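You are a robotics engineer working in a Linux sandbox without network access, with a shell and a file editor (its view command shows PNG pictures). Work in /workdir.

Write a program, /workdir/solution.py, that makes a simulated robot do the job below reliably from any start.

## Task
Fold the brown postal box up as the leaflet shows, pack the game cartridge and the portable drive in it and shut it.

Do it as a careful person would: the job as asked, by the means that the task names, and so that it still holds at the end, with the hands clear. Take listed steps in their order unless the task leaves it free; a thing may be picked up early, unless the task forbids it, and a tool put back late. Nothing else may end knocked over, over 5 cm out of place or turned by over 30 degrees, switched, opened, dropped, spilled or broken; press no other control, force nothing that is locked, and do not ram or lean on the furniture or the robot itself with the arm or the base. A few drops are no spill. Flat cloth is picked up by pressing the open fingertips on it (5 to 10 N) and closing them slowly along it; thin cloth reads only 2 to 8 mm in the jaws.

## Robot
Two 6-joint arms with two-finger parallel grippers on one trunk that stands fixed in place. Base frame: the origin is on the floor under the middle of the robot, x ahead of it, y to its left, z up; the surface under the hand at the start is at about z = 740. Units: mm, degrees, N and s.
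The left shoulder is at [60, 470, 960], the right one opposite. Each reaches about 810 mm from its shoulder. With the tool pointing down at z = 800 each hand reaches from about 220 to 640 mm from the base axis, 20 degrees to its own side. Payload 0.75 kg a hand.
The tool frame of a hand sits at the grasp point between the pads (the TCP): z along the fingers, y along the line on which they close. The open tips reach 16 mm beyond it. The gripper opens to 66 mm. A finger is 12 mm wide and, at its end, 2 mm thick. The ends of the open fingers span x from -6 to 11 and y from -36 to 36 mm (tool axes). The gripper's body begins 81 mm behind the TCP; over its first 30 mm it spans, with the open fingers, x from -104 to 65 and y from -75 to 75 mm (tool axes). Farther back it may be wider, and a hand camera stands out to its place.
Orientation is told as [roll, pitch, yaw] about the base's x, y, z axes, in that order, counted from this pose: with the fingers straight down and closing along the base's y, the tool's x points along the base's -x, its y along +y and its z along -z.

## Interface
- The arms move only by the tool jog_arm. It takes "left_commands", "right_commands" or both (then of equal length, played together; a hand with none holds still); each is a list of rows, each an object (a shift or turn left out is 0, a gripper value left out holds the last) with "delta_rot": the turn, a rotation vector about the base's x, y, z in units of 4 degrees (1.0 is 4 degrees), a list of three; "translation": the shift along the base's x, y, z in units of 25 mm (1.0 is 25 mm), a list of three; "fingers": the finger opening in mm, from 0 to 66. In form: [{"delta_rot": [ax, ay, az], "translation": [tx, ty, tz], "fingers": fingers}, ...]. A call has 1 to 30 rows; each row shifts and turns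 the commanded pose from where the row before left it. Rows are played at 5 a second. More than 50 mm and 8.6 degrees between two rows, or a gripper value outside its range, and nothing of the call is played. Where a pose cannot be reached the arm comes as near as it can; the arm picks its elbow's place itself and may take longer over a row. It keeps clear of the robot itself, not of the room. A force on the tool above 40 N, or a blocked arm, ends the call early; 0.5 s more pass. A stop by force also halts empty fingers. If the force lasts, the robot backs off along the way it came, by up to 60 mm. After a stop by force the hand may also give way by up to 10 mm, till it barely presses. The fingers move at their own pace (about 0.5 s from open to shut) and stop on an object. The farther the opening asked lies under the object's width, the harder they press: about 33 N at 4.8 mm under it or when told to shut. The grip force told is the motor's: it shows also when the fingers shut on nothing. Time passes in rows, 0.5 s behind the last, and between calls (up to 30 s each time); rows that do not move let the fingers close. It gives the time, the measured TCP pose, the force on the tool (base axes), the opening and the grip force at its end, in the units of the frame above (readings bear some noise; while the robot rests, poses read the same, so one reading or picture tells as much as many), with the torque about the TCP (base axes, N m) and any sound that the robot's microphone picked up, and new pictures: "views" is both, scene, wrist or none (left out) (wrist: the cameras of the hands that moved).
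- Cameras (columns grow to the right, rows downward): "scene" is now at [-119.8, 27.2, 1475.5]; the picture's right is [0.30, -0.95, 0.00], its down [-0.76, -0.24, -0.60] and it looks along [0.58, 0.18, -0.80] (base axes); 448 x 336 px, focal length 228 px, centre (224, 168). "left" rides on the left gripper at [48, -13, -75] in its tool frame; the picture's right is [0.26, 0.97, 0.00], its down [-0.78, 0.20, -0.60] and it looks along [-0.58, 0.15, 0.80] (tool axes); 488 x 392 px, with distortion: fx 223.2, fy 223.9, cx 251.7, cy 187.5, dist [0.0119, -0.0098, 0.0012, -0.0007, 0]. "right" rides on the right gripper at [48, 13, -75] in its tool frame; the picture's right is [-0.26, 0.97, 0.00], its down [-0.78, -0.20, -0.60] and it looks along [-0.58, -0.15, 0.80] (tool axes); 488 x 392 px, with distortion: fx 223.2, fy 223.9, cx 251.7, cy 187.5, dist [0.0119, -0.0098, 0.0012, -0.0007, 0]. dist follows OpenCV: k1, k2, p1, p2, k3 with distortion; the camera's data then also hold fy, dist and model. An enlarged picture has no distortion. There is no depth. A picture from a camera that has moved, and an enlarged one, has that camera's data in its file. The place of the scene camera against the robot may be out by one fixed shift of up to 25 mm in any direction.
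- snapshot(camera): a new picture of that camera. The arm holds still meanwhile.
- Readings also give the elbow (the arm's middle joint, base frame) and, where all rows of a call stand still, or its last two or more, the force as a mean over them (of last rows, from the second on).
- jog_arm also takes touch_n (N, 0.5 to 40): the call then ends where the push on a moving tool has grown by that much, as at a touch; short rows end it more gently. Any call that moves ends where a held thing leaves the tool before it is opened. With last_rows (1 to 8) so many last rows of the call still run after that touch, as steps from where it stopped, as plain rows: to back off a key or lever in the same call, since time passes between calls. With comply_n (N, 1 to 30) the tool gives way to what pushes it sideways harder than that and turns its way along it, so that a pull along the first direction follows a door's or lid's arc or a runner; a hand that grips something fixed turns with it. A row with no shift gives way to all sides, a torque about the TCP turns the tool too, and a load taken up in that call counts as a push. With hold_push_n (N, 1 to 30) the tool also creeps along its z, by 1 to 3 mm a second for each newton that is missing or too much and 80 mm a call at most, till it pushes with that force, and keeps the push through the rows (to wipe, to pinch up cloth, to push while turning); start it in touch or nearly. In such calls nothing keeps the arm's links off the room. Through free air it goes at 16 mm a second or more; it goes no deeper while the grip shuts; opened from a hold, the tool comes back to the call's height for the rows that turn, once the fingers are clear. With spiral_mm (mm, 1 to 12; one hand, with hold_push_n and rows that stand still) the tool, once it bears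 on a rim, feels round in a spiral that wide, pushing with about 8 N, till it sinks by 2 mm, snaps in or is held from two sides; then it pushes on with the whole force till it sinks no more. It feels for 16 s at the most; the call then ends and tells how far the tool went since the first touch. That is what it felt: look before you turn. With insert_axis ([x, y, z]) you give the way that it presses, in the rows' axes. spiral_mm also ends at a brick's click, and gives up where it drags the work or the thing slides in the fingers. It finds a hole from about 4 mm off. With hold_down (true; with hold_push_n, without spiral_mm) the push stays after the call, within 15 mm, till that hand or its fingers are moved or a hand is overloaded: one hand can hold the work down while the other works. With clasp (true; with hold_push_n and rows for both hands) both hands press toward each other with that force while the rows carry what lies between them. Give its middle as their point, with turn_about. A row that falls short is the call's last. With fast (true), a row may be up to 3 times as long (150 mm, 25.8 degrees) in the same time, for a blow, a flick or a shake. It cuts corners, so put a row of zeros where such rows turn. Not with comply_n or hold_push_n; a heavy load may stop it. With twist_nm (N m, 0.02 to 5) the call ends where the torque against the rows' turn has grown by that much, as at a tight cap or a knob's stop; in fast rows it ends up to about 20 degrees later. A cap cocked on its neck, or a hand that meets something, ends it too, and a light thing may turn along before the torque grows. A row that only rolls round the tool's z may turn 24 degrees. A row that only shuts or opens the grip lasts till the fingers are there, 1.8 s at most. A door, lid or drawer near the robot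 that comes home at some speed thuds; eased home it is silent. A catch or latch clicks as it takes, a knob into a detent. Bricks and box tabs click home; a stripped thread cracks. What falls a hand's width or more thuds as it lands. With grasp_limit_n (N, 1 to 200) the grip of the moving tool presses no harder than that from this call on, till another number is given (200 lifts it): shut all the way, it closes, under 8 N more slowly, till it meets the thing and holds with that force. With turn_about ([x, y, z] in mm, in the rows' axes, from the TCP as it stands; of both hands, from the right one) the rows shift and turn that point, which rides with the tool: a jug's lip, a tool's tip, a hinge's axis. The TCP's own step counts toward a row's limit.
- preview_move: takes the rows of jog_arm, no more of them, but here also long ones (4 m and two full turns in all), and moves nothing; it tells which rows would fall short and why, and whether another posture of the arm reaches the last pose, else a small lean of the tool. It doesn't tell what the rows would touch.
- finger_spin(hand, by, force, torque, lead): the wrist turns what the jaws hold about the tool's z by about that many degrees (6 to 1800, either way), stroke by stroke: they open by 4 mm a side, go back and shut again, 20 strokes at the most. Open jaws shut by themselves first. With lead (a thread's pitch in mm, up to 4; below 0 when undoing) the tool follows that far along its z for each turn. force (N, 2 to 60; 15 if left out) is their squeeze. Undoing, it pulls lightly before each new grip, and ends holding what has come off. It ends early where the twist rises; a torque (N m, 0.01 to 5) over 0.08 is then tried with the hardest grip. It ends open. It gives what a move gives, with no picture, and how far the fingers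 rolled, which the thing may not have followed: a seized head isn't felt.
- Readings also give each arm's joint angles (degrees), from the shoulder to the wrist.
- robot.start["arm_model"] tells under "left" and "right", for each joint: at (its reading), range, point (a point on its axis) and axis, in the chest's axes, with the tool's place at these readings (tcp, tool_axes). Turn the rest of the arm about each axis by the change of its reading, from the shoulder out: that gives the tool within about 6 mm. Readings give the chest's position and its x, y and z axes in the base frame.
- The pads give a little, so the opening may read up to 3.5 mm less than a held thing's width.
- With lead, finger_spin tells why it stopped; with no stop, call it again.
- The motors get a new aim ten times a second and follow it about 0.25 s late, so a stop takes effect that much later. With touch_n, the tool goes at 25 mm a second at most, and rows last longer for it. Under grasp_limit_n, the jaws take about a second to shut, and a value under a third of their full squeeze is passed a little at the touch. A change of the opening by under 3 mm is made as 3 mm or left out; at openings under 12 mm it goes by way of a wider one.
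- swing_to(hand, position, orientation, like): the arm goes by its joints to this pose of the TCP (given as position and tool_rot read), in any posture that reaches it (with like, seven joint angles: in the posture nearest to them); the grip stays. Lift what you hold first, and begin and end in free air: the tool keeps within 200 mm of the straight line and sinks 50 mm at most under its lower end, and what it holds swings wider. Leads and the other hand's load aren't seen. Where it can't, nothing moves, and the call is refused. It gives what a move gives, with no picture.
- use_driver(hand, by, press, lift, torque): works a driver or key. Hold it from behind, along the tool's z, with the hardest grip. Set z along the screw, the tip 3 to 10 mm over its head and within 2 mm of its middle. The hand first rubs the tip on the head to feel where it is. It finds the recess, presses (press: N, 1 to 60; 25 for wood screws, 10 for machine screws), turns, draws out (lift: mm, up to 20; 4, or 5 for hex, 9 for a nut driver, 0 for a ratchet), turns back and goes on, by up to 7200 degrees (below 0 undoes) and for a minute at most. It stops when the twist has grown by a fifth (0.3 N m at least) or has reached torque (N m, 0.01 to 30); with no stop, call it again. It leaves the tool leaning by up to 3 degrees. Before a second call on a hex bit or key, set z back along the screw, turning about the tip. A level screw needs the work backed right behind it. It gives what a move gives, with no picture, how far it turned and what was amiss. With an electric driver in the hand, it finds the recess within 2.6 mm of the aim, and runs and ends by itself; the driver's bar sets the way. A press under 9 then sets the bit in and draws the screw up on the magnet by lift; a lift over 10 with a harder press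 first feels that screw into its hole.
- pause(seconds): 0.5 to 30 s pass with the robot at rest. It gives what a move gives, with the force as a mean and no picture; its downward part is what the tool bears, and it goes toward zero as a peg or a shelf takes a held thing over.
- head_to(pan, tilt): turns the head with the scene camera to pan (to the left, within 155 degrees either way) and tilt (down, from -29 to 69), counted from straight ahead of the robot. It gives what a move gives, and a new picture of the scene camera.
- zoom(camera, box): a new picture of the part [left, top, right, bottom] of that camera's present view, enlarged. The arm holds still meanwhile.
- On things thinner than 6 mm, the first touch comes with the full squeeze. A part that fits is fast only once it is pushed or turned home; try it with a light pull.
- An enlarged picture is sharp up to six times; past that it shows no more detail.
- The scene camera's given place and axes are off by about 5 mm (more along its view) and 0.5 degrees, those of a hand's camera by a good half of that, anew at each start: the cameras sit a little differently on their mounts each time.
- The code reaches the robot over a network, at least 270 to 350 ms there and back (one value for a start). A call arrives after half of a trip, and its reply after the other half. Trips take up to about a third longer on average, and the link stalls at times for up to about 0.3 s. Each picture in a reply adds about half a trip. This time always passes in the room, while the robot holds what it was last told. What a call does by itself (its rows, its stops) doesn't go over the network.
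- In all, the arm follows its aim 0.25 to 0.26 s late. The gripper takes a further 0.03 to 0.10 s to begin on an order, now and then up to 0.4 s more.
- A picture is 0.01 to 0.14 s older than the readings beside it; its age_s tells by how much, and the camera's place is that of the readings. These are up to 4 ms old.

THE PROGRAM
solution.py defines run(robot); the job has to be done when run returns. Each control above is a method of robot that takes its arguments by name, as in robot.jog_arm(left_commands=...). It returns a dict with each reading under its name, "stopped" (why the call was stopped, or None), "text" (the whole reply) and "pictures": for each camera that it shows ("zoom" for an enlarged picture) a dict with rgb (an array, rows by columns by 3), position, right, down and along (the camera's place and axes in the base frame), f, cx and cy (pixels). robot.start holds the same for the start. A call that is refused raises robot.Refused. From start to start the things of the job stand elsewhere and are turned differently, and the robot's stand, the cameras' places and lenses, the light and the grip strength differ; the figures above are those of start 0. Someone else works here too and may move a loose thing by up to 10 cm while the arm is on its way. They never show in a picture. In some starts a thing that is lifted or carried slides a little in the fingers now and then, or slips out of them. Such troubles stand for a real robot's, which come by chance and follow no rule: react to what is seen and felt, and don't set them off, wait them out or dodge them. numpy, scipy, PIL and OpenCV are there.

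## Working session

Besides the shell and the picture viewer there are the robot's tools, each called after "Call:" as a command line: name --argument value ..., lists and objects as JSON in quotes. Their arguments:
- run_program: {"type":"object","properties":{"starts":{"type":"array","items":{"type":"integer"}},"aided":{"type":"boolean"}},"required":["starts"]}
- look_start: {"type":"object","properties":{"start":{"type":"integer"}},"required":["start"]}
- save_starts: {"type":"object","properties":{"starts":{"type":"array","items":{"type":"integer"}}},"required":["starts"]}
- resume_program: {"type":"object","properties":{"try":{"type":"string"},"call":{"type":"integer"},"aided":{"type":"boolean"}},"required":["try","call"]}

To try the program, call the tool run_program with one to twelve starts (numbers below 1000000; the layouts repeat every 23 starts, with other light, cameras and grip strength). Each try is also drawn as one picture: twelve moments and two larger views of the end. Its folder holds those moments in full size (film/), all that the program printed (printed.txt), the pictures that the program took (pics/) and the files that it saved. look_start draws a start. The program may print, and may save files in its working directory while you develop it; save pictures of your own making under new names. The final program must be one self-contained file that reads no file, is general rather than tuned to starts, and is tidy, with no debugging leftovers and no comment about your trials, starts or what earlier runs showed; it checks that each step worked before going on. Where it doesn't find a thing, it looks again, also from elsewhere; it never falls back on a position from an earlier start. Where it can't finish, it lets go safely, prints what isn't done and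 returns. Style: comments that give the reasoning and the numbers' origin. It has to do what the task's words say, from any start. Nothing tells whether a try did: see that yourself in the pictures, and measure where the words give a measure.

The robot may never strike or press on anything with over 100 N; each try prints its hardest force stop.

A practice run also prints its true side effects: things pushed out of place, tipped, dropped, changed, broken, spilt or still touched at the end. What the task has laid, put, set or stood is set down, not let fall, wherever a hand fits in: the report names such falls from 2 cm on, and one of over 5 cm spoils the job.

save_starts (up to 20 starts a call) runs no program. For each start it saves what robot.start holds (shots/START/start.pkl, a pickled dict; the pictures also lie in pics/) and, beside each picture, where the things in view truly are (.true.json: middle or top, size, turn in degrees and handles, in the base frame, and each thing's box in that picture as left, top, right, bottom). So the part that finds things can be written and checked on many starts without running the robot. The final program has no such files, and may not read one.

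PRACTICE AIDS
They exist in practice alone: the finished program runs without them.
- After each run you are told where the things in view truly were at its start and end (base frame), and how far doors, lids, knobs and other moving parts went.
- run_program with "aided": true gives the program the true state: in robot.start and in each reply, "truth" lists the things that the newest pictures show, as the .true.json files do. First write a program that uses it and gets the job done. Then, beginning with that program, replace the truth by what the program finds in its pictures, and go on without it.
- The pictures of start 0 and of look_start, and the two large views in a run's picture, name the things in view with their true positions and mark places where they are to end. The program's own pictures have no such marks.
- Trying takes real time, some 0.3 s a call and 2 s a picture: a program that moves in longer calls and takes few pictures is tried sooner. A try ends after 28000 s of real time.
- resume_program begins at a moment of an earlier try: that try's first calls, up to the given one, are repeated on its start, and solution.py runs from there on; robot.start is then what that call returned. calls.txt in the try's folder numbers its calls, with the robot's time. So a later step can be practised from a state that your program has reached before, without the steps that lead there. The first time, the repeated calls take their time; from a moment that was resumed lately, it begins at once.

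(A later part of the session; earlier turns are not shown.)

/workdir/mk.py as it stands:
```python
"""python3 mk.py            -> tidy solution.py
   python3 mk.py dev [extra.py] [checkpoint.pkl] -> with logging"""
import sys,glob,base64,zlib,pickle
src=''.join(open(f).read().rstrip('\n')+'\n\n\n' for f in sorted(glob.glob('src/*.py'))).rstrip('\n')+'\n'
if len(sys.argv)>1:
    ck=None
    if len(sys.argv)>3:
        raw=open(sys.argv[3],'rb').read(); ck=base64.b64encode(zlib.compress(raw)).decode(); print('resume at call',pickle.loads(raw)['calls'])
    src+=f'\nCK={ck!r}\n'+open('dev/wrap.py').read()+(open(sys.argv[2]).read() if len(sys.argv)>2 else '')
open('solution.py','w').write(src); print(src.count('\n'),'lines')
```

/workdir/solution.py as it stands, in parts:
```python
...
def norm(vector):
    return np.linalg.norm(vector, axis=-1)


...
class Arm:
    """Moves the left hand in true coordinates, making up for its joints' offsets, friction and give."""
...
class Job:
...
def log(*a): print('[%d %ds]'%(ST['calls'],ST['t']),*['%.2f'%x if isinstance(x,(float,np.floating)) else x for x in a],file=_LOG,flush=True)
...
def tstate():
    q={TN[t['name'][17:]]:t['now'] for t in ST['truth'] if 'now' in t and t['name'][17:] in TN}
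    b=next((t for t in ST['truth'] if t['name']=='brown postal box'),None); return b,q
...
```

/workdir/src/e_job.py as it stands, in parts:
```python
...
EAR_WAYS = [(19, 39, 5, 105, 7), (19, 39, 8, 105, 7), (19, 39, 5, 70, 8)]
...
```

```bash
cd /workdir; cat src/c_arm.py src/d_poses.py
```

```text
# ------------------------------------------------------------------ the left arm
# Links and joint ranges as in robot.start['arm_model'], less its third joint, which never moves:
# each joint's axis, and the link that follows it.
SHOULDER = np.array([60, 470, 960.0])
LINKS = [(2, (0, 0, 0)), (1, (60, 0, 300)), (1, (200, 0, 0)), (0, (100, 0, 0)), (1, (104.7, 0, 0)), (0, (95, 0, 0))]
UPPER_ARM, FOREARM, HAND = np.hypot(60, 300), 300.0, 199.7
JOINT_SIGNS = np.array([-1, 1, 1, -1, 1, -1])
JOINT_MIN, JOINT_MAX = np.array([-175, -104, 2, -175, -105, -175]), np.array([175, 70, 178, 175, 126, 175])
FLANGE = np.array([[0, 0, 1], [0, 1, 0], [-1, 0, 0.0]])
DOWN = np.diag([-1.0, 1, -1])
# The joints' give, measured against their readings: how far each stops short of its aim (degrees),
# and its stiffness (N m a degree).
FRICTION = np.array([0.25, 0.55, 0.42, 0.1, 0.1, 0.15])
STIFFNESS = np.array([0.9, 4.6, 4.2, 0.18, 0.65, 0.18])
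TIP = np.array([3.2, 0, 16])  # between the ends of the fingers, in the tool frame
TIP_HALF_WIDTH, TIP_THICKNESS = 4.75, 2.8
BODY = np.array([(x, y, z) for x in (-104, 65) for y in (-75, 75) for z in (-81, -111)], float)
BODY_MAX_Y = 615  # keeps the gripper's body 3 cm from the wall on the left
FULL_GRIP = 200

# A place and axes for the tool, with the force that it is to exert there and the point where that acts.
Pose = collections.namedtuple('Pose', 'p R force at', defaults=(None, None))


def about_axis(axis, angle):
    R, i, j = np.eye(3), (axis + 1) % 3, (axis + 2) % 3
    R[i, i], R[i, j], R[j, i], R[j, j] = cosd(angle), -sind(angle), sind(angle), cosd(angle)
    return R


def forward(q):
    """The tool's pose at these joint angles, and each joint's axis and pivot."""
    p, R, axes, pivots = SHOULDER, np.eye(3), [], []
    for (axis, link), angle in zip(LINKS, q - [0, 0, 90, 0, 0, 0]):
        axes.append(R[:, axis])
        pivots.append(p)
        R = R @ about_axis(axis, angle)
        p = p + R @ link
    return Pose(p, R @ FLANGE), np.array(axes), np.array(pivots)


def jacobian(q):
    """The tool's shift and turn for a degree at each joint."""
    pose, axes, pivots = forward(q)
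    return np.r_[np.radians(np.cross(axes, pose.p - pivots)).T, axes.T]


def inverse(p, R, near):
    """Joint angles for a pose, with the elbow up and the wrist in the posture nearer to `near`."""
    wrist = p - HAND * R[:, 2] - SHOULDER
    reach = min(norm(wrist), UPPER_ARM + FOREARM - 0.01)
    lift = np.arctan2(wrist[2], norm(wrist[:2])) + np.arccos(
        (UPPER_ARM ** 2 + reach ** 2 - FOREARM ** 2) / (2 * UPPER_ARM * reach))
    bend = np.arccos((reach ** 2 - UPPER_ARM ** 2 - FOREARM ** 2) / (2 * UPPER_ARM * FOREARM))
    crank = np.arctan2(300, 60)
    waist, shoulder, elbow = np.degrees([np.arctan2(wrist[1], wrist[0]), crank - lift, bend + np.pi / 2 - crank])
    M = (about_axis(2, waist) @ about_axis(1, shoulder + elbow - 90)).T @ R @ FLANGE.T
    q = np.r_[waist, shoulder, elbow, np.degrees(
        [np.arctan2(M[1, 0], -M[2, 0]), np.arccos(M[0, 0].clip(-1, 1)), np.arctan2(M[0, 1], M[0, 2])])]
    return min(wrap(q), other_wrist(q), key=lambda option: abs(option - near) @ [1, 1, 1, 3, 1, 1])


def other_wrist(q):
    return wrap(q * [1, 1, 1, 1, -1, 1] + [0, 0, 0, 180, 0, 180])


def tool_axes(pointing, closing):
    z = unit(pointing)
    y = unit(closing - z * (z @ closing))
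    return np.c_[np.cross(y, z), y, z]


def tips_at(point, R, aside=0):
    """The pose that has the fingers' ends at a point (with `aside`: that far along the tool's y)."""
    return Pose(point - R @ (TIP + [0, aside, 0]), R)


def pushing(pose, force, at):
    return pose._replace(force=force, at=at)


def shifted(pose, by):
    return Pose(pose.p + by, pose.R)


def apart(a, b):
    """The distance and the turn between two poses."""
    return np.array([norm(b.p - a.p), norm(turn_between(a.R, b.R))])


class Arm:
    """Moves the left hand in true coordinates, making up for its joints' offsets, friction and give."""

    def __init__(self, robot):
        self.robot, self.clicks, self.mount = robot, 0, None
        # From readings to truth: joint offsets and a shift, and what the latest looks added to them.
        self.offset, self.shift, self.local = np.zeros(6), np.zeros(3), np.zeros(6)
        self.read(robot.start)
        self.bias = np.array([0, -0.8, -0.3, 0, 0, 0])  # the sag, which is learnt further on the way
        self.forget_motion()

    def forget_motion(self):
        self.command, self.goal, self.sense, self.pressing = self.told, self.q, np.zeros(6), False

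    def read(self, reply):
        R = Rotation.from_euler('xyz', reply['left_tool_rot'], degrees=True).as_matrix() @ DOWN
        self.told = Pose(np.array(reply['left_position'], float), R)
        self.q = np.delete(reply['left_joint angles'], 2) * JOINT_SIGNS
        q = inverse(self.told.p, R, self.q)
        if abs(q - self.q).max() < 0.6:  # both readings are rounded, so their mean is finer
            self.q = (self.q + q) / 2
        self.opening, self.squeeze = reply['left_gripper_width'], reply['left_gripper_force']

    def call(self, control, **arguments):
        try:
            reply = getattr(self.robot, control)(**arguments)
        except self.robot.Refused as refusal:
            raise Halted(str(refusal))
        self.clicks += str(reply.get('heard')).count('click')
        if 'left_position' in reply:
            self.read(reply)
        return reply

    def pause(self, seconds):
        self.call('pause', seconds=seconds)

    def pose_at(self, q):
        pose = forward(q + self.offset)[0]
        return Pose(pose.p + self.shift + self.local[:3], rotv(self.local[3:]) @ pose.R)

    @property
    def pose(self):
        return self.pose_at(self.q)

    def tip(self, side=0):
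        pose = self.pose
        return pose.p + pose.R @ (TIP + [0, side * self.opening / 2, 0])

    def joints_for(self, pose, near):
        p, R = pose.p - self.shift - self.local[:3], rotv(-self.local[3:]) @ pose.R
        return inverse(p, R, near + self.offset) - self.offset

    def plan(self, poses):
        """Joint angles along poses, with the wrist bent downward; None if one is out of reach."""
        way = [np.array([0, 20, 100, 0, 60, 0.0])]
        for pose in poses:
            q = self.joints_for(pose, way[-1])
            way.append(q if q[4] >= 0 else other_wrist(q))
            if norm(self.pose_at(way[-1]).p - pose.p) > 0.5:
                return None
        return np.array(way[1:])

    def ease(self, poses):
        """The least margin along poses to joint ends, a straight wrist or elbow, and the room."""
        way = self.plan(poses)
        if way is None or abs(np.diff(way[:, [3, 5]], axis=0)).max(initial=0) > 150:
            return -99
        x, y, z = np.concatenate([BODY @ pose.R.T + pose.p for pose in poses]).T
        room = min((z - TABLE).min(), np.maximum(x - STAND_X, z - STAND_TOP - 15).min(), (BODY_MAX_Y - y).min())
        return min((way - JOINT_MIN).min(), (JOINT_MAX - way).min(), way[:, 4].min() - 15, way[:, 2].min() - 20, room)

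    def easiest(self, options, poses_of):
        """The option whose poses leave the arm the most room."""
        eases = [self.ease(poses_of(option)) for option in options]
        if max(eases) < 0:
            raise Halted('out of reach')
        return options[np.argmax(eases)]

    def friction_force(self, a, b):
        """The force that the joints' friction adds to a push while the tool goes from a to b."""
        way = [self.joints_for(pose, self.q) for pose in (a, b)]
        J = jacobian(way[0]) * np.repeat([np.degrees(1e-3), 1], 3)[:, None]
        return -np.linalg.solve(J.T, FRICTION * STIFFNESS * np.sign(way[1] - way[0]))[:3]

    def spring(self, q, pose):
        """How far each joint has to be aimed beyond its angle for the tool to exert the pose's force."""
        J = jacobian(q + self.offset)
        moment = np.cross(pose.at - self.pose_at(q).p, pose.force)
        return (np.degrees(J[:3].T @ pose.force) + J[3:].T @ moment) / 1000 / STIFFNESS

    def rows(self, way):
        """Rows for (joints, spring, opening) steps, aiming past the sag and the friction."""
        rows, last = [], self.q
        for q, spring, opening in way:
            if rows or (spring is not None and self.pressing):
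                turning = (q - (last if rows else self.goal)) / 0.1
            else:
                turning = np.sign(q - last) * np.maximum(abs(q - last) - 0.06, 0) / 0.08
            self.sense, last = (self.sense + turning).clip(-1, 1), q
            self.pressing = spring is not None and abs(spring).max() > 0.3
            lead = FRICTION * self.sense * (0.7 if self.pressing else 1) + (0 if spring is None else spring)
            aim = forward(q + self.bias + lead)[0]
            share = 1 / max(1, *(apart(self.command, aim) / [49, 8.5]))  # the most that a row may hold
            shift, turn = share * (aim.p - self.command.p), share * turn_between(self.command.R, aim.R)
            self.command = Pose(self.command.p + shift, rotv(turn) @ self.command.R)
            rows.append({'translation': (shift / 25).tolist(), 'delta_rot': (turn / 4).tolist()})
            if opening is not None:
                rows[-1]['fingers'] = float(np.clip(opening, 0, 66))
        self.goal = last
        return rows

    def play(self, way, free=True, limit=None):
        """Play steps. Free moves teach the sag; `limit` sets the grip force from now on."""
        while way:
            extra = {} if limit is None else {'grasp_limit_n': limit}
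            path = [self.q, self.q] + [step[0] for step in way]
            reply = self.call('jog_arm', left_commands=self.rows(way[:30]), **extra)
            trouble = reply['stopped'] or next((key for key in reply if 'out of reach' in key), None)
            if trouble:
                found = re.search(r'row (\d+).*left the tool', trouble)
                if not found:
                    self.forget_motion()
                    raise Halted(trouble)
                # Card that shifts on a fingertip ends the call, too; the next check tells if it matters.
                # The command is now where the hand was at that moment, a row and a half behind.
                row = min(int(found[1]), len(way))
                self.command, self.pressing = forward((path[row - 1] + path[row]) / 2)[0], False
                way = way[min(row, len(way) - 1) or 1:]
            else:
                way = way[30:]
                if free:
                    self.bias = (self.bias + 0.5 * (self.goal - self.q).clip(-1, 1)).clip(-2.5, 2.5)

    def follow(self, poses, opening=None, free=False, limit=None):
        """Go through poses, one a row, with one finger opening for all or one for each."""
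        way, q = [], self.q
        for pose, gap in zip(poses, [opening] * len(poses) if np.ndim(opening) == 0 else opening):
            q = self.joints_for(pose, q)
            way.append((q, None if pose.force is None else self.spring(q, pose), gap))
        self.play(way, free, limit)

    def line(self, end, step, opening=None, limit=None):
        start = self.pose
        count = int(max(apart(start, end) / [step, 6])) + 1
        poses = [Pose(start.p + t * (end.p - start.p), rotv(t * turn_between(start.R, end.R)) @ start.R)
                 for t in np.arange(1, count + 1) / count]
        self.follow(poses, opening, True, limit)

    def swing(self, end, opening=None, limit=None):
        """Go to a pose by the joints, so that the wrist turns the way round that its range allows."""
        goal = self.plan([end])
        if goal is None:
            raise Halted('out of reach')
        for count in range(1, 120):
            way = np.linspace(self.q, goal[0], count + 1)
            poses = [forward(q)[0] for q in way]
            if all((apart(a, b) < [36, 7.2]).all() for a, b in zip(poses, poses[1:])):
                break
        self.play([(q, None, opening) for q in way[1:]], True, limit)

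    def travel(self, end, opening, height=850):
        """Take the empty hand to a pose, over the box if it is far."""
        here = self.pose
        if (apart(here, end) > [70, 40]).any():
            if here.p[2] < height - 5:
                self.line(shifted(here, UP * (height - here.p[2])), 25)
            self.swing(shifted(end, UP * max(height - end.p[2], 0)), opening, FULL_GRIP)
            self.anchor_command()
        self.line(end, 18, opening, FULL_GRIP)

    def anchor_command(self):
        """Rows are relative, so the robot is told now and then where they are thought to have led."""
        angles = Rotation.from_matrix(self.command.R @ DOWN).as_euler('xyz', degrees=True)
        with contextlib.suppress(Halted):
            self.call('swing_to', hand='left', position=self.command.p.tolist(), orientation=angles.tolist(),
                      like=np.insert(self.q * JOINT_SIGNS, 2, 0).tolist())

    def view(self):
        picture = self.call('snapshot', camera='left')['pictures']['left']
        self.mount = self.mount or find_mount(picture, self.opening)
        view, pose = View(picture), self.pose
        view.p, view.R, view.anchor = pose.p + pose.R @ self.mount[0], pose.R @ self.mount[1], pose.p
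        view.hide_fingers(pose.p, pose.R, self.opening)
        view.hide_stand()
        return view

    def fit_offsets(self, sightings):
        """Joint offsets and shift from (joint readings, tool pose as seen, its doubt) sightings."""
        x, spread = np.r_[self.offset, self.shift], np.array([2, 1, 1, 2.5, 2.5, 2.5, 40, 40, 15])
        for _ in range(3):
            H, pull = np.diag(spread ** -2.0), -x / spread ** 2
            for q, seen, doubt in sightings:
                pose = forward(q + x[:6])[0]
                J = np.c_[jacobian(q + x[:6]), np.eye(6)[:, :3]] / doubt[:, None]
                H += J.T @ J
                pull += J.T @ (np.r_[seen.p - pose.p - x[6:], turn_between(pose.R, seen.R)] / doubt)
            x = x + np.linalg.solve(H, pull)
        self.offset, self.shift = x[:6], x[6:]


# ------------------------------------------------------------------ where the hand goes
FLOOR = 2.5  # the height of a fingertip that is pressed on the flat card
# crease: where along it the hand works, a point of the panel's free edge, the room inside the crease
FOLDS = {'side-': (0, (-134.6, 0), 30), 'side+': (0, (134.6, 0), 30), 'front': (0, (0, -WALL_Y), 0),
         'wing-': (185, (-121.7, 185), 26), 'wing+': (185, (121.7, 185), 26), 'flap': (0, (0, FLAP_Y), 32)}


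class Crease:
    """Hand poses across a crease that lies on the table: u runs outward over its panel and z up.
    The fingers close along u; `flip` says which is the inner one, `tilt` leans the hand along the crease."""

    def __init__(self, box, name, flip=1, tilt=0):
        self.name, self.flip, self.tilt = name, flip, tilt
        place, edge, self.room = FOLDS[name]
        k = INDEX[name]
        R, p = box.frame(NAMES[PARENT[k]])
        self.along = unit(R @ AXIS[k] * [1, 1, 0])
        self.out = np.cross(UP, self.along)
        self.origin = np.r_[(R @ (PIVOT[k] + abs(AXIS[k]) * place) + p)[:2], TABLE]
        self.edge = self.local(box.at(name, (*edge, -HALF_T)))
        self.length = norm(self.local(box.at(name, (*edge, 0))) - [0, HALF_T])

    def of(self, box):
        return Crease(box, self.name, self.flip, self.tilt)

    def at(self, u, z):
        return self.origin + self.out * u + UP * z

    def local(self, point):
        return np.array([(point - self.origin) @ self.out, point[2] - TABLE])

    def pose(self, u, z, lean, opening, press=None, inward=0, share=0):
        """The inner fingertip at (u, z) and the outer one raised by `lean`. It presses down and
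        inward; `share` is the outer finger's part in that."""
        closing = self.out * cosd(lean) + UP * sind(lean)
        R = tool_axes(rotv(closing * self.tilt) @ (self.out * sind(lean) - UP * cosd(lean)), closing * self.flip)
        foot = self.at(u - TIP_THICKNESS, z)
        corner = R[:, 0] * TIP_HALF_WIDTH * np.sign(R[2, 0]) * (self.tilt != 0)
        pose = tips_at(foot + corner, R, -self.flip * (opening / 2 + TIP_THICKNESS))
        if press is None:
            return pose
        return pushing(pose, -UP * press - self.out * inward, foot + closing * opening * share)


def overlook(point, z):
    """A pose within easy reach from which the hand camera, which looks outward, sees round a point."""
    out = np.r_[point[:2] - SHOULDER[:2], 0]
    p = SHOULDER + unit(out) * np.clip(norm(out) - 70, 290, 520)
    return Pose(np.array([max(p[0], 310), min(p[1], 480), z]), tool_axes(-UP, np.cross(UP, out)))


def press_pose(point, heading, tilt=0):
    """Both fingertips side by side at a point, the hand leaning by `tilt` so as to point along `heading`."""
    ahead, aside = rotv(UP * heading).T[:2]
    R = tool_axes(ahead * sind(tilt) - UP * cosd(tilt), aside)
    return tips_at(point + R[:, 0] * TIP_HALF_WIDTH * np.sign(R[2, 0]) * (tilt != 0), R)


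def side_pose(box, name, flip, z):
    """The fingers astride the middle of a raised side, which leans out a little."""
    crease = Crease(box, name)
    return tips_at(crease.at(3, z), tool_axes(-UP, crease.out * flip))


def ear_signs(name):
    return 1 if name.endswith('+') else -1, 1 if name.startswith('back') else -1


def ear_pose(box, name, angle, flip, depth, radius):
    """The fingers astride an ear at some angle, `depth` under its upper edge and `radius` from its crease."""
    box, (sx, sy) = box.folded({name: angle}), ear_signs(name)
    R = box.frame(name)[0]
    point = box.at(name, (sx * (EAR_X - depth), sy * (EAR_Y + radius), 0))
    return tips_at(point, tool_axes(-sx * R[:, 0], flip * R[:, 2]))


def rim_pose(box, flip, short=2):
    """The fingers astride the inner wall from its free edge, ending `short` of the front wall's crease."""
    R = box.frame('top')[0]
    return tips_at(box.at('top', (0, -WALL_Y - short, 0)), tool_axes(R[:, 1], flip * R[:, 2]))


def front_pose(box, flip, z):
    """The fingers astride the finished double wall."""
    return tips_at(box.at('base', (0, -60.5, z)), tool_axes(-box.R[:, 2], flip * box.R[:, 1]))


def item_pose(place, turn, z):
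    """The fingers across an item's short side."""
    return press_pose(np.r_[place[:2], z], place[2] + turn)


def lid_pose(box, flip, reach, lean=None, opening=None, press=0, by_flap=False):
    """A fingertip on the outside of the lid and one on the flap, each `reach` from their crease, and
    the opening. With another lean or opening only the one on the lid (or the flap) is in its place."""
    rear = box.at('lid', (0, LID_Y - reach, -HALF_T))
    front = box.at('flap', (0, LID_Y + reach, -HALF_T))
    chord, ahead = front - rear, -box.R[:, 1]
    lean = np.degrees(np.arctan2(chord[2], chord @ ahead)) if lean is None else lean
    opening = norm(chord) if opening is None else opening
    R = tool_axes(ahead * sind(lean) - UP * cosd(lean), flip * (ahead * cosd(lean) + UP * sind(lean)))
    pose = tips_at(front, R, flip * opening / 2) if by_flap else tips_at(rear, R, -flip * opening / 2)
    return pushing(pose, -UP * press, rear + chord / 2), opening


def lid_at(box, total, flap):
    """The box with back wall and lid turned on to `total` together (180 is shut). The back wall takes
    most of the turn, the more so while the lid's crease is unbroken. Near the end it is held 2 degrees
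    short of upright, which draws the flap clear of the front wall."""
    back = box['back'] + (0.83 if box['lid'] < 10 else 0.7) * (total - box['back'] - box['lid'])
    back = min(back, np.interp(total, [150, 158, 166, 176], [90, 88, 88, 90]))
    return box.folded(back=back, lid=total - back, flap=flap)
```

```bash
cd /workdir; grep -H "END" runs/080_*/log.txt | sed 's/END.*wall/wall/' ; ls -d runs/07[5-9]* | head -30; grep -H "END" runs/07[5-9]_*/log.txt | sed 's/END.*wall/wall/' | tail -20
cat > dev/f1.py <<'EOF'
VIEWS={'close_lid':['back','lid','flap']}
LAY=[(408,292),(311,251),(459,327),(317,311),(434,273),(363,370),(483,377),(360,288),(362,318),(366,327),(335,294),(363,320),(417,341),(458,323),(392,243),(349,244),(317,251),(460,299),(433,377),(385,303),(403,299),(425,278),(329,251)]
def setup(robot):
    b,q=tstate(); L=int(np.argmin([norm(np.array(c)-b['centre'][:2]) for c in LAY])) if b else 0
    k={4:0,7:1,8:2,10:0,11:1,12:2,13:0,15:1,16:2,19:0,20:1,2:2}.get(L,L%3)
    EAR_WAYS[:]=EAR_WAYS[k:]+EAR_WAYS[:k]; log('LAYOUT',L,'EAR',EAR_WAYS)
    _fe=Job.fold_ear
    def fold_ear(s,name,attempt): log('EARTRY',name,attempt,EAR_WAYS[attempt%3]); _fe(s,name,attempt)
    Job.fold_ear=fold_ear
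    if L in (7,12,19):
        _cl=Job.close_lid; _rd=Arm.read; F={'on':False}
        def close_lid(s,a):
            F['on']=a==0; log('LIDTRY',a,'forced abort' if a==0 else '')
            try: _cl(s,a)
            finally: F['on']=False
        def read(s,r):
            _rd(s,r)
            if F['on']: s.squeeze=0
        Job.close_lid=close_lid; Arm.read=read
EOF
python3 mk.py dev dev/f1.py; python3 -c "import ast;ast.parse(open('solution.py').read())"
```

```text
runs/080_start0/log.txt:[514 1091s] wall 1317
runs/080_start1/log.txt:[463 1043s] wall 1363
runs/080_start14/log.txt:[473 1018s] wall 1274
runs/080_start17/log.txt:[416 927s] wall 1194
runs/080_start18/log.txt:[479 1084s] wall 1335
runs/080_start2/log.txt:[115 281s] wall 393
runs/080_start21/log.txt:[418 912s] wall 1127
runs/080_start22/log.txt:[468 1058s] wall 1345
runs/080_start3/log.txt:[445 995s] wall 1213
runs/080_start5/log.txt:[479 1056s] wall 1289
runs/080_start6/log.txt:[500 1106s] wall 1380
runs/080_start9/log.txt:[483 1091s] wall 1296
runs/075_start6
runs/076_start6
runs/077_start6
runs/078_start6
runs/079_start0
runs/079_start1
runs/079_start14
runs/079_start18
runs/079_start22
runs/079_start3
runs/079_start5
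runs/079_start9
runs/075_start6/log.txt:[384] END (402,114,741,-5,t0) flap=91.7 lid=26.5 wing+=90.7 wing-=92.7 back=53.6 back ear+=89.8 back ear-=89.3 side+=89.5 side-=89.3 top=88.9 inner=90.2 front=89.4 
runs/076_start6/log.txt:[393] END (410,276,741,-4,t0) top=89.0 flap=18.9 front=89.4 inner=90.1 lid=51.8 wing+=90.5 wing-=92.2 side+=89.5 side-=89.3 back ear+=89.1 back ear-=88.6 back=50.3 
runs/076_start6/log.txt:[395] END (410,276,741,-4,t0) top=89.0 flap=18.9 front=89.4 inner=90.1 lid=51.8 wing+=90.5 wing-=92.2 side+=89.5 side-=89.3 back ear+=89.1 back ear-=88.6 back=50.3 
runs/077_start6/log.txt:[385] END (414,260,741,-4,t0) flap=24.0 lid=58.0 top=88.6 wing-=92.1 inner=90.5 front=89.4 side+=89.5 side-=89.1 back=73.3 
runs/077_start6/log.txt:[387] END (414,260,741,-4,t0) flap=24.0 lid=58.0 top=88.6 wing-=92.1 inner=90.5 front=89.4 side+=89.5 side-=89.1 back=72.5 
runs/078_start6/log.txt:[382] END top=88.8 lid=92.6 flap=87.0 inner=90.3 front=89.4 wing+=90.1 wing-=92.0 side+=89.5 side-=89.2 back=87.4 back ear-=89.4 
runs/078_start6/log.txt:[384] END top=88.8 lid=92.6 flap=87.0 inner=90.3 front=89.4 wing+=90.1 wing-=92.0 side+=89.5 side-=89.2 back=87.4 back ear-=89.4 
runs/079_start0/log.txt:[68 129s] wall 212
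runs/079_start1/log.txt:[70 113s] wall 173
runs/079_start14/log.txt:[60 116s] wall 211
runs/079_start18/log.txt:[80 139s] wall 215
runs/079_start22/log.txt:[89 161s] wall 256
runs/079_start3/log.txt:[64 125s] wall 201
runs/079_start5/log.txt:[68 106s] wall 163
runs/079_start9/log.txt:[68 126s] wall 204
1947 lines
```

Call:
run_program --starts '[4,7,8,10,11,12,13,15,16,19,20,25]' --aided true

```text
start 4: the program ran to its end; ended at 925 s after 426 calls; force stops 0; side effects: none; picture: runs/081_start4/film.png
truly, at the start (base frame, mm): brown postal box middle [434.0, 273.0, 741.0], turned -91.0 degrees; game cartridge middle [367.0, 1.0, 748.0], turned -152.0 degrees; brown postal box inside top [436.0, 273.0, 743.0], turned -91.0 degrees; portable drive middle [508.0, 20.0, 748.0], turned 12.0 degrees; left lock ring middle [439.0, -820.0, 774.0], turned -90.0 degrees; new stick module middle [440.0, -820.0, 775.0], turned -89.0 degrees; gamepad faceplate middle [445.0, -840.0, 776.0], turned -90.0 degrees; brown postal box front wall middle [346.0, 275.0, 741.0], turned to -0.0 degrees (shut 90.0, open 0.0); brown postal box wall top middle [318.0, 275.0, 741.0], turned to -0.0 degrees (shut 90.0, open 0.0); brown postal box inner wall middle [291.0, 275.0, 741.0], turned to 0.0 degrees (shut 90.0, open 0.0); modular gamepad shell middle [429.0, -840.0, 761.0], turned -90.0 degrees; brown postal box left front ear middle [345.0, 385.0, 741.0], turned to -0.0 degrees (shut 90.0, open 0.0); right lock ring middle [439.0, -860.0, 774.0], turned -90.0 degrees; right stick module middle [439.0, -860.0, 775.0], turned -91.0 degrees; brown postal box left side middle [435.0, 384.0, 741.0], turned to -0.0 degrees (shut 90.0, open 0.0); brown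 postal box right front ear middle [342.0, 164.0, 741.0], turned to -0.0 degrees (shut 90.0, open 0.0)
truly, at the end (base frame, mm): brown postal box middle [419.0, 252.0, 741.0], turned -4.0 degrees; game cartridge middle [387.0, 255.0, 751.0], turned -94.0 degrees; brown postal box inside top [419.0, 254.0, 743.0], turned -4.0 degrees; portable drive middle [450.0, 252.0, 751.0], turned 85.0 degrees; network lead middle [312.0, -263.0, 743.0]; network plug middle [435.0, -291.0, 746.0], turned -90.0 degrees; network plug middle [435.0, -235.0, 746.0], turned -90.0 degrees; brown postal box left back ear middle [363.0, 317.0, 766.0], turned to 89.4 degrees (shut 90.0, open 0.0); brown postal box back wall middle [423.0, 317.0, 766.0], turned to 87.4 degrees (shut 90.0, open 0.0); brown postal box lid middle [419.0, 259.0, 789.0], turned to 93.2 degrees (shut 90.0, open 0.0); video plug middle [431.0, -158.0, 745.0], turned -90.0 degrees; brown postal box right back ear middle [482.0, 309.0, 766.0], turned to 89.4 degrees (shut 90.0, open 0.0); video lead middle [310.0, -130.0, 743.0]; brown postal box left lid wing middle [338.0, 262.0, 771.0], turned to 92.6 degrees (shut 90.0, open 0.0); brown postal box left side middle [332.0, 258.0, 766.0], turned to 89.5 degrees (shut 90.0, open 0.0); video plug middle [431.0, -102.0, 745.0], turned -90.0 degrees
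truly, parts that move: brown postal box front wall turns from 90 (shut) to 0 (open) degrees: -0 at the start, -0 to 91.1 on the way, 89.4 at the end; brown postal box wall top turns from 90 (shut) to 0 (open) degrees: -0 at the start, -0 to 98.5 on the way, 83.7 at the end; brown postal box inner wall turns from 90 (shut) to 0 (open) degrees: 0 at the start, 0 to 109.3 on the way, 95.4 at the end; brown postal box left front ear turns from 90 (shut) to 0 (open) degrees: -0 at the start, -24.2 to 150.5 on the way, 89.6 at the end; brown postal box left side turns from 90 (shut) to 0 (open) degrees: -0 at the start, -0 to 146.8 on the way, 89.5 at the end; brown postal box right front ear turns from 90 (shut) to 0 (open) degrees: -0 at the start, -15.8 to 153.4 on the way, 89.6 at the end; brown postal box right side turns from 90 (shut) to 0 (open) degrees: -0 at the start, -0 to 143.6 on the way, 89.5 at the end; brown postal box back wall turns from 90 (shut) to 0 (open) degrees: -0 at the start, -0.9 to 90.5 on the way, 87.4 at the end
Done: find the box
Done: fold up the sides
Done: turn in the ears
Done: raise the front wall
Done: roll it over and lock its tabs
Done: fold the wings and the flap
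Done: raise the back wall
Done: pack the cartridge and the drive
Done: shut the lid

start 7: the program ran to its end; ended at 1246 s after 557 calls; force stops 0; side effects: none; picture: runs/081_start7/film.png
truly, at the start (base frame, mm): brown postal box middle [360.0, 288.0, 741.0], turned -62.0 degrees; game cartridge middle [339.0, -12.0, 748.0], turned 168.0 degrees; brown postal box inside top [361.0, 288.0, 743.0], turned -62.0 degrees; portable drive middle [506.0, 93.0, 748.0], turned -80.0 degrees; video plug middle [430.0, -102.0, 745.0], turned -90.0 degrees; video lead middle [310.0, -130.0, 743.0]; brown postal box right front ear middle [333.0, 148.0, 741.0], turned to -0.0 degrees (shut 90.0, open 0.0); video plug middle [430.0, -158.0, 745.0], turned -90.0 degrees; brown postal box right side middle [412.0, 190.0, 741.0], turned to 0.0 degrees (shut 90.0, open 0.0); brown postal box left back ear middle [385.0, 426.0, 741.0], turned to 0.0 degrees (shut 90.0, open 0.0); brown postal box left side middle [308.0, 385.0, 741.0], turned to 0.0 degrees (shut 90.0, open 0.0); network plug middle [434.0, -235.0, 746.0], turned -90.0 degrees; brown postal box inner wall middle [234.0, 220.0, 741.0], turned to -0.0 degrees (shut 90.0, open 0.0); brown postal box wall top middle [258.0, 233.0, 741.0], turned to -0.0 degrees (shut 90.0, open 0.0); brown postal box left lid wing middle [466.0, 457.0, 741.0], turned to 0.0 degrees (shut 90.0, open 0.0); brown postal box back wall middle [438.0, 329.0, 741.0], turned to -0.0 degrees (shut 90.0, open 0.0)
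truly, at the end (base frame, mm): brown postal box middle [401.0, 246.0, 741.0], turned -5.0 degrees; game cartridge middle [368.0, 250.0, 751.0], turned -95.0 degrees; brown postal box inside top [401.0, 248.0, 743.0], turned -5.0 degrees; portable drive middle [435.0, 244.0, 751.0], turned 85.0 degrees; network lead middle [312.0, -263.0, 743.0]; network plug middle [434.0, -291.0, 746.0], turned -90.0 degrees; network plug middle [434.0, -235.0, 746.0], turned -90.0 degrees; brown postal box back wall middle [407.0, 311.0, 766.0], turned to 87.5 degrees (shut 90.0, open 0.0); brown postal box left back ear middle [347.0, 312.0, 765.0], turned to 89.5 degrees (shut 90.0, open 0.0); brown postal box lid middle [402.0, 253.0, 787.0], turned to 95.1 degrees (shut 90.0, open 0.0); brown postal box right back ear middle [466.0, 302.0, 766.0], turned to 89.4 degrees (shut 90.0, open 0.0); video plug middle [430.0, -158.0, 745.0], turned -90.0 degrees; brown postal box left lid wing middle [320.0, 258.0, 769.0], turned to 92.4 degrees (shut 90.0, open 0.0); video lead middle [310.0, -130.0, 743.0]; brown postal box left side middle [315.0, 254.0, 766.0], turned to 91.1 degrees (shut 90.0, open 0.0); video plug middle [430.0, -102.0, 745.0], turned -90.0 degrees
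truly, parts that move: brown postal box right front ear turns from 90 (shut) to 0 (open) degrees: -0 at the start, -27.8 to 126.4 on the way, 89.6 at the end; brown postal box right side turns from 90 (shut) to 0 (open) degrees: 0 at the start, 0 to 148.4 on the way, 89.7 at the end; brown postal box left back ear turns from 90 (shut) to 0 (open) degrees: 0 at the start, -19.1 to 154.4 on the way, 89.5 at the end; brown postal box left side turns from 90 (shut) to 0 (open) degrees: 0 at the start, 0 to 144.7 on the way, 91.1 at the end; brown postal box inner wall turns from 90 (shut) to 0 (open) degrees: -0 at the start, -0 to 107.7 on the way, 89.5 at the end; brown postal box wall top turns from 90 (shut) to 0 (open) degrees: -0 at the start, -0 to 97.7 on the way, 89.6 at the end; brown postal box left lid wing turns from 90 (shut) to 0 (open) degrees: 0 at the start, 0 to 155.6 on the way, 92.4 at the end; brown postal box back wall turns from 90 (shut) to 0 (open) degrees: -0 at the start, -0.8 to 90.5 on the way, 87.5 at the end
Done: find the box
Done: fold up the sides
Done: turn in the ears
Done: raise the front wall
Done: roll it over and lock its tabs
Done: fold the wings and the flap
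Done: raise the back wall
Could not pack the portable drive: the portable drive is not in the fingers
Done: pack the cartridge and the drive
Done: shut the lid

start 8: the program ran to its end; ended at 815 s after 365 calls; force stops 0; side effects: none; picture: runs/081_start8/film.png
truly, at the start (base frame, mm): brown postal box middle [362.0, 318.0, 741.0], turned -62.0 degrees; game cartridge middle [253.0, 44.0, 748.0], turned -129.0 degrees; brown postal box inside top [363.0, 319.0, 743.0], turned -62.0 degrees; portable drive middle [388.0, 60.0, 748.0], turned -163.0 degrees; brown postal box right front ear middle [335.0, 178.0, 741.0], turned to -0.0 degrees (shut 90.0, open 0.0); video lead middle [310.0, -130.0, 743.0]; brown postal box left back ear middle [386.0, 457.0, 741.0], turned to 0.0 degrees (shut 90.0, open 0.0); brown postal box left side middle [309.0, 416.0, 741.0], turned to 0.0 degrees (shut 90.0, open 0.0); video plug middle [430.0, -102.0, 745.0], turned -90.0 degrees; brown postal box inner wall middle [236.0, 251.0, 741.0], turned to -0.0 degrees (shut 90.0, open 0.0); brown postal box wall top middle [260.0, 263.0, 741.0], turned to -0.0 degrees (shut 90.0, open 0.0); brown postal box right side middle [414.0, 221.0, 741.0], turned to 0.0 degrees (shut 90.0, open 0.0); brown postal box front wall middle [284.0, 276.0, 741.0], turned to -0.0 degrees (shut 90.0, open 0.0); brown postal box left lid wing middle [468.0, 488.0, 741.0], turned to 0.0 degrees (shut 90.0, open 0.0); brown postal box left front ear middle [230.0, 373.0, 741.0], turned to -0.0 degrees (shut 90.0, open 0.0); brown postal box back wall middle [439.0, 360.0, 741.0], turned to -0.0 degrees (shut 90.0, open 0.0)
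truly, at the end (base frame, mm): brown postal box middle [417.0, 268.0, 741.0], turned -4.0 degrees; game cartridge middle [253.0, 44.0, 748.0], turned -129.0 degrees; brown postal box inside top [417.0, 270.0, 743.0], turned -4.0 degrees; portable drive middle [388.0, 60.0, 748.0], turned -163.0 degrees; brown postal box lid flap middle [430.0, 454.0, 871.0], turned to 55.4 degrees (shut 90.0, open 0.0); brown postal box left lid wing middle [345.0, 409.0, 827.0], turned to 93.1 degrees (shut 90.0, open 0.0); brown postal box lid middle [427.0, 413.0, 812.0], turned to 0.1 degrees (shut 90.0, open 0.0); brown postal box right lid wing middle [508.0, 397.0, 827.0], turned to 90.3 degrees (shut 90.0, open 0.0); network lead middle [312.0, -263.0, 743.0]; network plug middle [434.0, -291.0, 746.0], turned -90.0 degrees; network plug middle [434.0, -235.0, 746.0], turned -90.0 degrees; brown postal box left back ear middle [361.0, 333.0, 766.0], turned to 90.6 degrees (shut 90.0, open 0.0); brown postal box back wall middle [422.0, 350.0, 757.0], turned to 41.3 degrees (shut 90.0, open 0.0); brown postal box right back ear middle [481.0, 325.0, 766.0], turned to 90.1 degrees (shut 90.0, open 0.0); video plug middle [430.0, -158.0, 745.0], turned -90.0 degrees; video lead middle [310.0, -130.0, 743.0]
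truly, parts that move: brown postal box right front ear turns from 90 (shut) to 0 (open) degrees: -0 at the start, -18 to 151 on the way, 89.6 at the end; brown postal box left back ear turns from 90 (shut) to 0 (open) degrees: 0 at the start, -27.4 to 155.1 on the way, 90.6 at the end; brown postal box left side turns from 90 (shut) to 0 (open) degrees: 0 at the start, 0 to 147.7 on the way, 89.6 at the end; brown postal box inner wall turns from 90 (shut) to 0 (open) degrees: -0 at the start, -0 to 108.3 on the way, 90.6 at the end; brown postal box wall top turns from 90 (shut) to 0 (open) degrees: -0 at the start, -0 to 98.5 on the way, 88.5 at the end; brown postal box right side turns from 90 (shut) to 0 (open) degrees: 0 at the start, 0 to 144.4 on the way, 89.4 at the end; brown postal box front wall turns from 90 (shut) to 0 (open) degrees: -0 at the start, -0 to 90.6 on the way, 89.4 at the end; brown postal box left lid wing turns from 90 (shut) to 0 (open) degrees: 0 at the start, 0 to 156.5 on the way, 93.1 at the end
Done: find the box
Done: fold up the sides
Done: turn in the ears
Done: raise the front wall
Done: roll it over and lock its tabs
Done: fold the wings and the flap
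Done: raise the back wall
Stopped: the game cartridge is not to be seen. Not done: pack the cartridge and the drive; shut the lid

start 10: the program ran to its end; ended at 255 s after 121 calls; force stops 0; side effects: parcel is still touched; picture: runs/081_start10/film.png
truly, at the start (base frame, mm): brown postal box middle [335.0, 294.0, 741.0], turned -73.0 degrees; game cartridge middle [313.0, 51.0, 748.0], turned -139.0 degrees; brown postal box inside top [337.0, 294.0, 743.0], turned -73.0 degrees; portable drive middle [517.0, 55.0, 748.0], turned -139.0 degrees; brown postal box left back ear middle [387.0, 425.0, 741.0], turned to 0.0 degrees (shut 90.0, open 0.0); brown postal box left side middle [303.0, 400.0, 741.0], turned to 0.0 degrees (shut 90.0, open 0.0); brown postal box left lid wing middle [473.0, 439.0, 741.0], turned to 0.0 degrees (shut 90.0, open 0.0); brown postal box left front ear middle [217.0, 374.0, 741.0], turned to -0.0 degrees (shut 90.0, open 0.0); brown postal box back wall middle [420.0, 319.0, 741.0], turned to -0.0 degrees (shut 90.0, open 0.0); left lock ring middle [439.0, -820.0, 774.0], turned -90.0 degrees; new stick module middle [440.0, -820.0, 775.0], turned -89.0 degrees; gamepad faceplate middle [445.0, -840.0, 776.0], turned -90.0 degrees; brown postal box lid middle [499.0, 343.0, 741.0], turned to -0.0 degrees (shut 90.0, open 0.0); brown postal box front wall middle [250.0, 268.0, 741.0], turned to -0.0 degrees (shut 90.0, open 0.0); modular gamepad shell middle [429.0, -840.0, 761.0], turned -90.0 degrees; network plug middle [435.0, -291.0, 746.0], turned -90.0 degrees
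truly, at the end (base frame, mm): brown postal box middle [381.0, 540.0, 1110.0], turned -89.0 degrees; game cartridge middle [313.0, 51.0, 748.0], turned -139.0 degrees; brown postal box inside top [382.0, 539.0, 1110.0], turned -89.0 degrees; portable drive middle [517.0, 55.0, 748.0], turned -139.0 degrees; brown postal box right side middle [381.0, 480.0, 1023.0], turned to 43.4 degrees (shut 90.0, open 0.0); brown postal box right back ear middle [469.0, 481.0, 1024.0], turned to 0.1 degrees (shut 90.0, open 0.0); brown postal box right front ear middle [291.0, 480.0, 1023.0], turned to 0.5 degrees (shut 90.0, open 0.0); brown postal box front wall middle [292.0, 540.0, 1110.0], turned to 0.4 degrees (shut 90.0, open 0.0); brown postal box back wall middle [469.0, 541.0, 1110.0], turned to -0.7 degrees (shut 90.0, open 0.0); brown postal box wall top middle [265.0, 539.0, 1110.0], turned to 0.2 degrees (shut 90.0, open 0.0); brown postal box inner wall middle [238.0, 539.0, 1110.0], turned to 0.1 degrees (shut 90.0, open 0.0); brown postal box right lid wing middle [555.0, 500.0, 1020.0], turned to 0.6 degrees (shut 90.0, open 0.0); brown postal box left front ear middle [290.0, 557.0, 1201.0], turned to -0.3 degrees (shut 90.0, open 0.0); brown postal box lid middle [552.0, 543.0, 1110.0], turned to -0.2 degrees (shut 90.0, open 0.0); brown postal box left lid wing middle [554.0, 586.0, 1200.0], turned to 0.5 degrees (shut 90.0, open 0.0); brown postal box lid flap middle [630.0, 544.0, 1109.0], turned to 0.4 degrees (shut 90.0, open 0.0)
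truly, parts that move: brown postal box left back ear turns from 90 (shut) to 0 (open) degrees: 0 at the start, -7.1 to 0 on the way, -0.2 at the end; brown postal box left side turns from 90 (shut) to 0 (open) degrees: 0 at the start, 0 to 139.6 on the way, 81.6 at the end; brown postal box left lid wing turns from 90 (shut) to 0 (open) degrees: 0 at the start, 0 to 0.5 on the way, 0.5 at the end; brown postal box left front ear turns from 90 (shut) to 0 (open) degrees: -0 at the start, -6.9 to 0.1 on the way, -0.3 at the end; brown postal box back wall turns from 90 (shut) to 0 (open) degrees: -0 at the start, -0.7 to 0.2 on the way, -0.7 at the end; brown postal box lid turns from 90 (shut) to 0 (open) degrees: -0 at the start, -0.2 to 0.1 on the way, -0.2 at the end; brown postal box front wall turns from 90 (shut) to 0 (open) degrees: -0 at the start, -0 to 1 on the way, 0.4 at the end; brown postal box wall top turns from 90 (shut) to 0 (open) degrees: -0 at the start, -0 to 0.2 on the way, 0.2 at the end
Done: find the box
Stopped: the box is not as expected. Not done: fold up the sides; turn in the ears; raise the front wall; roll it over and lock its tabs; fold the wings and the flap; raise the back wall; pack the cartridge and the drive; shut the lid

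start 11: the program ran to its end; ended at 1043 s after 490 calls; force stops 0; side effects: none; picture: runs/081_start11/film.png
truly, at the start (base frame, mm): brown postal box middle [363.0, 320.0, 741.0], turned -76.0 degrees; game cartridge middle [282.0, 25.0, 748.0], turned -53.0 degrees; brown postal box inside top [364.0, 320.0, 743.0], turned -76.0 degrees; portable drive middle [486.0, 33.0, 748.0], turned 46.0 degrees; video plug middle [430.0, -102.0, 745.0], turned -90.0 degrees; video lead middle [310.0, -130.0, 743.0]; brown postal box left back ear middle [422.0, 448.0, 741.0], turned to 0.0 degrees (shut 90.0, open 0.0); brown postal box left side middle [337.0, 427.0, 741.0], turned to 0.0 degrees (shut 90.0, open 0.0); video plug middle [430.0, -158.0, 745.0], turned -90.0 degrees; brown postal box left lid wing middle [509.0, 458.0, 741.0], turned to 0.0 degrees (shut 90.0, open 0.0); brown postal box left front ear middle [249.0, 406.0, 741.0], turned to -0.0 degrees (shut 90.0, open 0.0); brown postal box back wall middle [449.0, 341.0, 741.0], turned to -0.0 degrees (shut 90.0, open 0.0); network plug middle [434.0, -235.0, 746.0], turned -90.0 degrees; brown postal box lid middle [529.0, 360.0, 741.0], turned to -0.0 degrees (shut 90.0, open 0.0); brown postal box right front ear middle [301.0, 191.0, 741.0], turned to -0.0 degrees (shut 90.0, open 0.0); brown postal box front wall middle [277.0, 299.0, 741.0], turned to -0.0 degrees (shut 90.0, open 0.0)
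truly, at the end (base frame, mm): brown postal box middle [419.0, 263.0, 741.0], turned -4.0 degrees; game cartridge middle [282.0, 25.0, 748.0], turned -53.0 degrees; brown postal box inside top [420.0, 265.0, 743.0], turned -4.0 degrees; portable drive middle [500.0, 13.0, 748.0], turned 18.0 degrees; brown postal box lid flap middle [434.0, 447.0, 872.0], turned to 55.5 degrees (shut 90.0, open 0.0); brown postal box left lid wing middle [349.0, 403.0, 828.0], turned to 93.3 degrees (shut 90.0, open 0.0); brown postal box lid middle [431.0, 406.0, 813.0], turned to 0.2 degrees (shut 90.0, open 0.0); brown postal box right lid wing middle [511.0, 390.0, 828.0], turned to 91.6 degrees (shut 90.0, open 0.0); network lead middle [312.0, -263.0, 743.0]; network plug middle [434.0, -291.0, 746.0], turned -90.0 degrees; network plug middle [434.0, -235.0, 746.0], turned -90.0 degrees; brown postal box left back ear middle [365.0, 328.0, 766.0], turned to 89.9 degrees (shut 90.0, open 0.0); brown postal box back wall middle [426.0, 345.0, 758.0], turned to 42.0 degrees (shut 90.0, open 0.0); video plug middle [430.0, -158.0, 745.0], turned -90.0 degrees; brown postal box right back ear middle [484.0, 319.0, 766.0], turned to 89.7 degrees (shut 90.0, open 0.0); video lead middle [310.0, -130.0, 743.0]
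truly, parts that move: brown postal box left back ear turns from 90 (shut) to 0 (open) degrees: 0 at the start, -30.8 to 154.1 on the way, 89.9 at the end; brown postal box left side turns from 90 (shut) to 0 (open) degrees: 0 at the start, 0 to 149.1 on the way, 89.7 at the end; brown postal box left lid wing turns from 90 (shut) to 0 (open) degrees: 0 at the start, 0 to 156.7 on the way, 93.3 at the end; brown postal box left front ear turns from 90 (shut) to 0 (open) degrees: -0 at the start, -30.2 to 150.5 on the way, 89.6 at the end; brown postal box back wall turns from 90 (shut) to 0 (open) degrees: -0 at the start, -1 to 89.8 on the way, 42 at the end; brown postal box lid turns from 90 (shut) to 0 (open) degrees: -0 at the start, -0.2 to 0.7 on the way, 0.2 at the end; brown postal box right front ear turns from 90 (shut) to 0 (open) degrees: -0 at the start, -18 to 152.3 on the way, 89.6 at the end; brown postal box front wall turns from 90 (shut) to 0 (open) degrees: -0 at the start, -0.4 to 90.9 on the way, 89.4 at the end
Done: find the box
Done: fold up the sides
Done: turn in the ears
Done: raise the front wall
Done: roll it over and lock its tabs
Done: fold the wings and the flap
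Done: raise the back wall
Stopped: could not pack the game cartridge. Not done: pack the cartridge and the drive; shut the lid

start 12: the program ran to its end; ended at 1065 s after 490 calls; force stops 2, the hardest at 46 N; side effects: none; picture: runs/081_start12/film.png
truly, at the start (base frame, mm): brown postal box middle [417.0, 341.0, 741.0], turned -91.0 degrees; game cartridge middle [430.0, 151.0, 748.0], turned -78.0 degrees; brown postal box inside top [418.0, 341.0, 743.0], turned -91.0 degrees; portable drive middle [462.0, 18.0, 748.0], turned -158.0 degrees; brown postal box left front ear middle [328.0, 453.0, 741.0], turned to -0.0 degrees (shut 90.0, open 0.0); brown postal box front wall middle [329.0, 342.0, 741.0], turned to -0.0 degrees (shut 90.0, open 0.0); brown postal box wall top middle [301.0, 342.0, 741.0], turned to -0.0 degrees (shut 90.0, open 0.0); brown postal box left side middle [418.0, 452.0, 741.0], turned to -0.0 degrees (shut 90.0, open 0.0); brown postal box inner wall middle [274.0, 343.0, 741.0], turned to 0.0 degrees (shut 90.0, open 0.0); gamepad faceplate middle [495.0, -790.0, 776.0], turned -90.0 degrees; modular gamepad shell middle [478.0, -790.0, 761.0], turned -90.0 degrees; right stick module middle [489.0, -810.0, 775.0], turned -91.0 degrees; brown postal box left back ear middle [506.0, 451.0, 741.0], turned to 0.0 degrees (shut 90.0, open 0.0); brown postal box back wall middle [505.0, 340.0, 741.0], turned to -0.0 degrees (shut 90.0, open 0.0); brown postal box right front ear middle [326.0, 232.0, 741.0], turned to -0.0 degrees (shut 90.0, open 0.0); brown postal box right side middle [416.0, 231.0, 741.0], turned to -0.0 degrees (shut 90.0, open 0.0)
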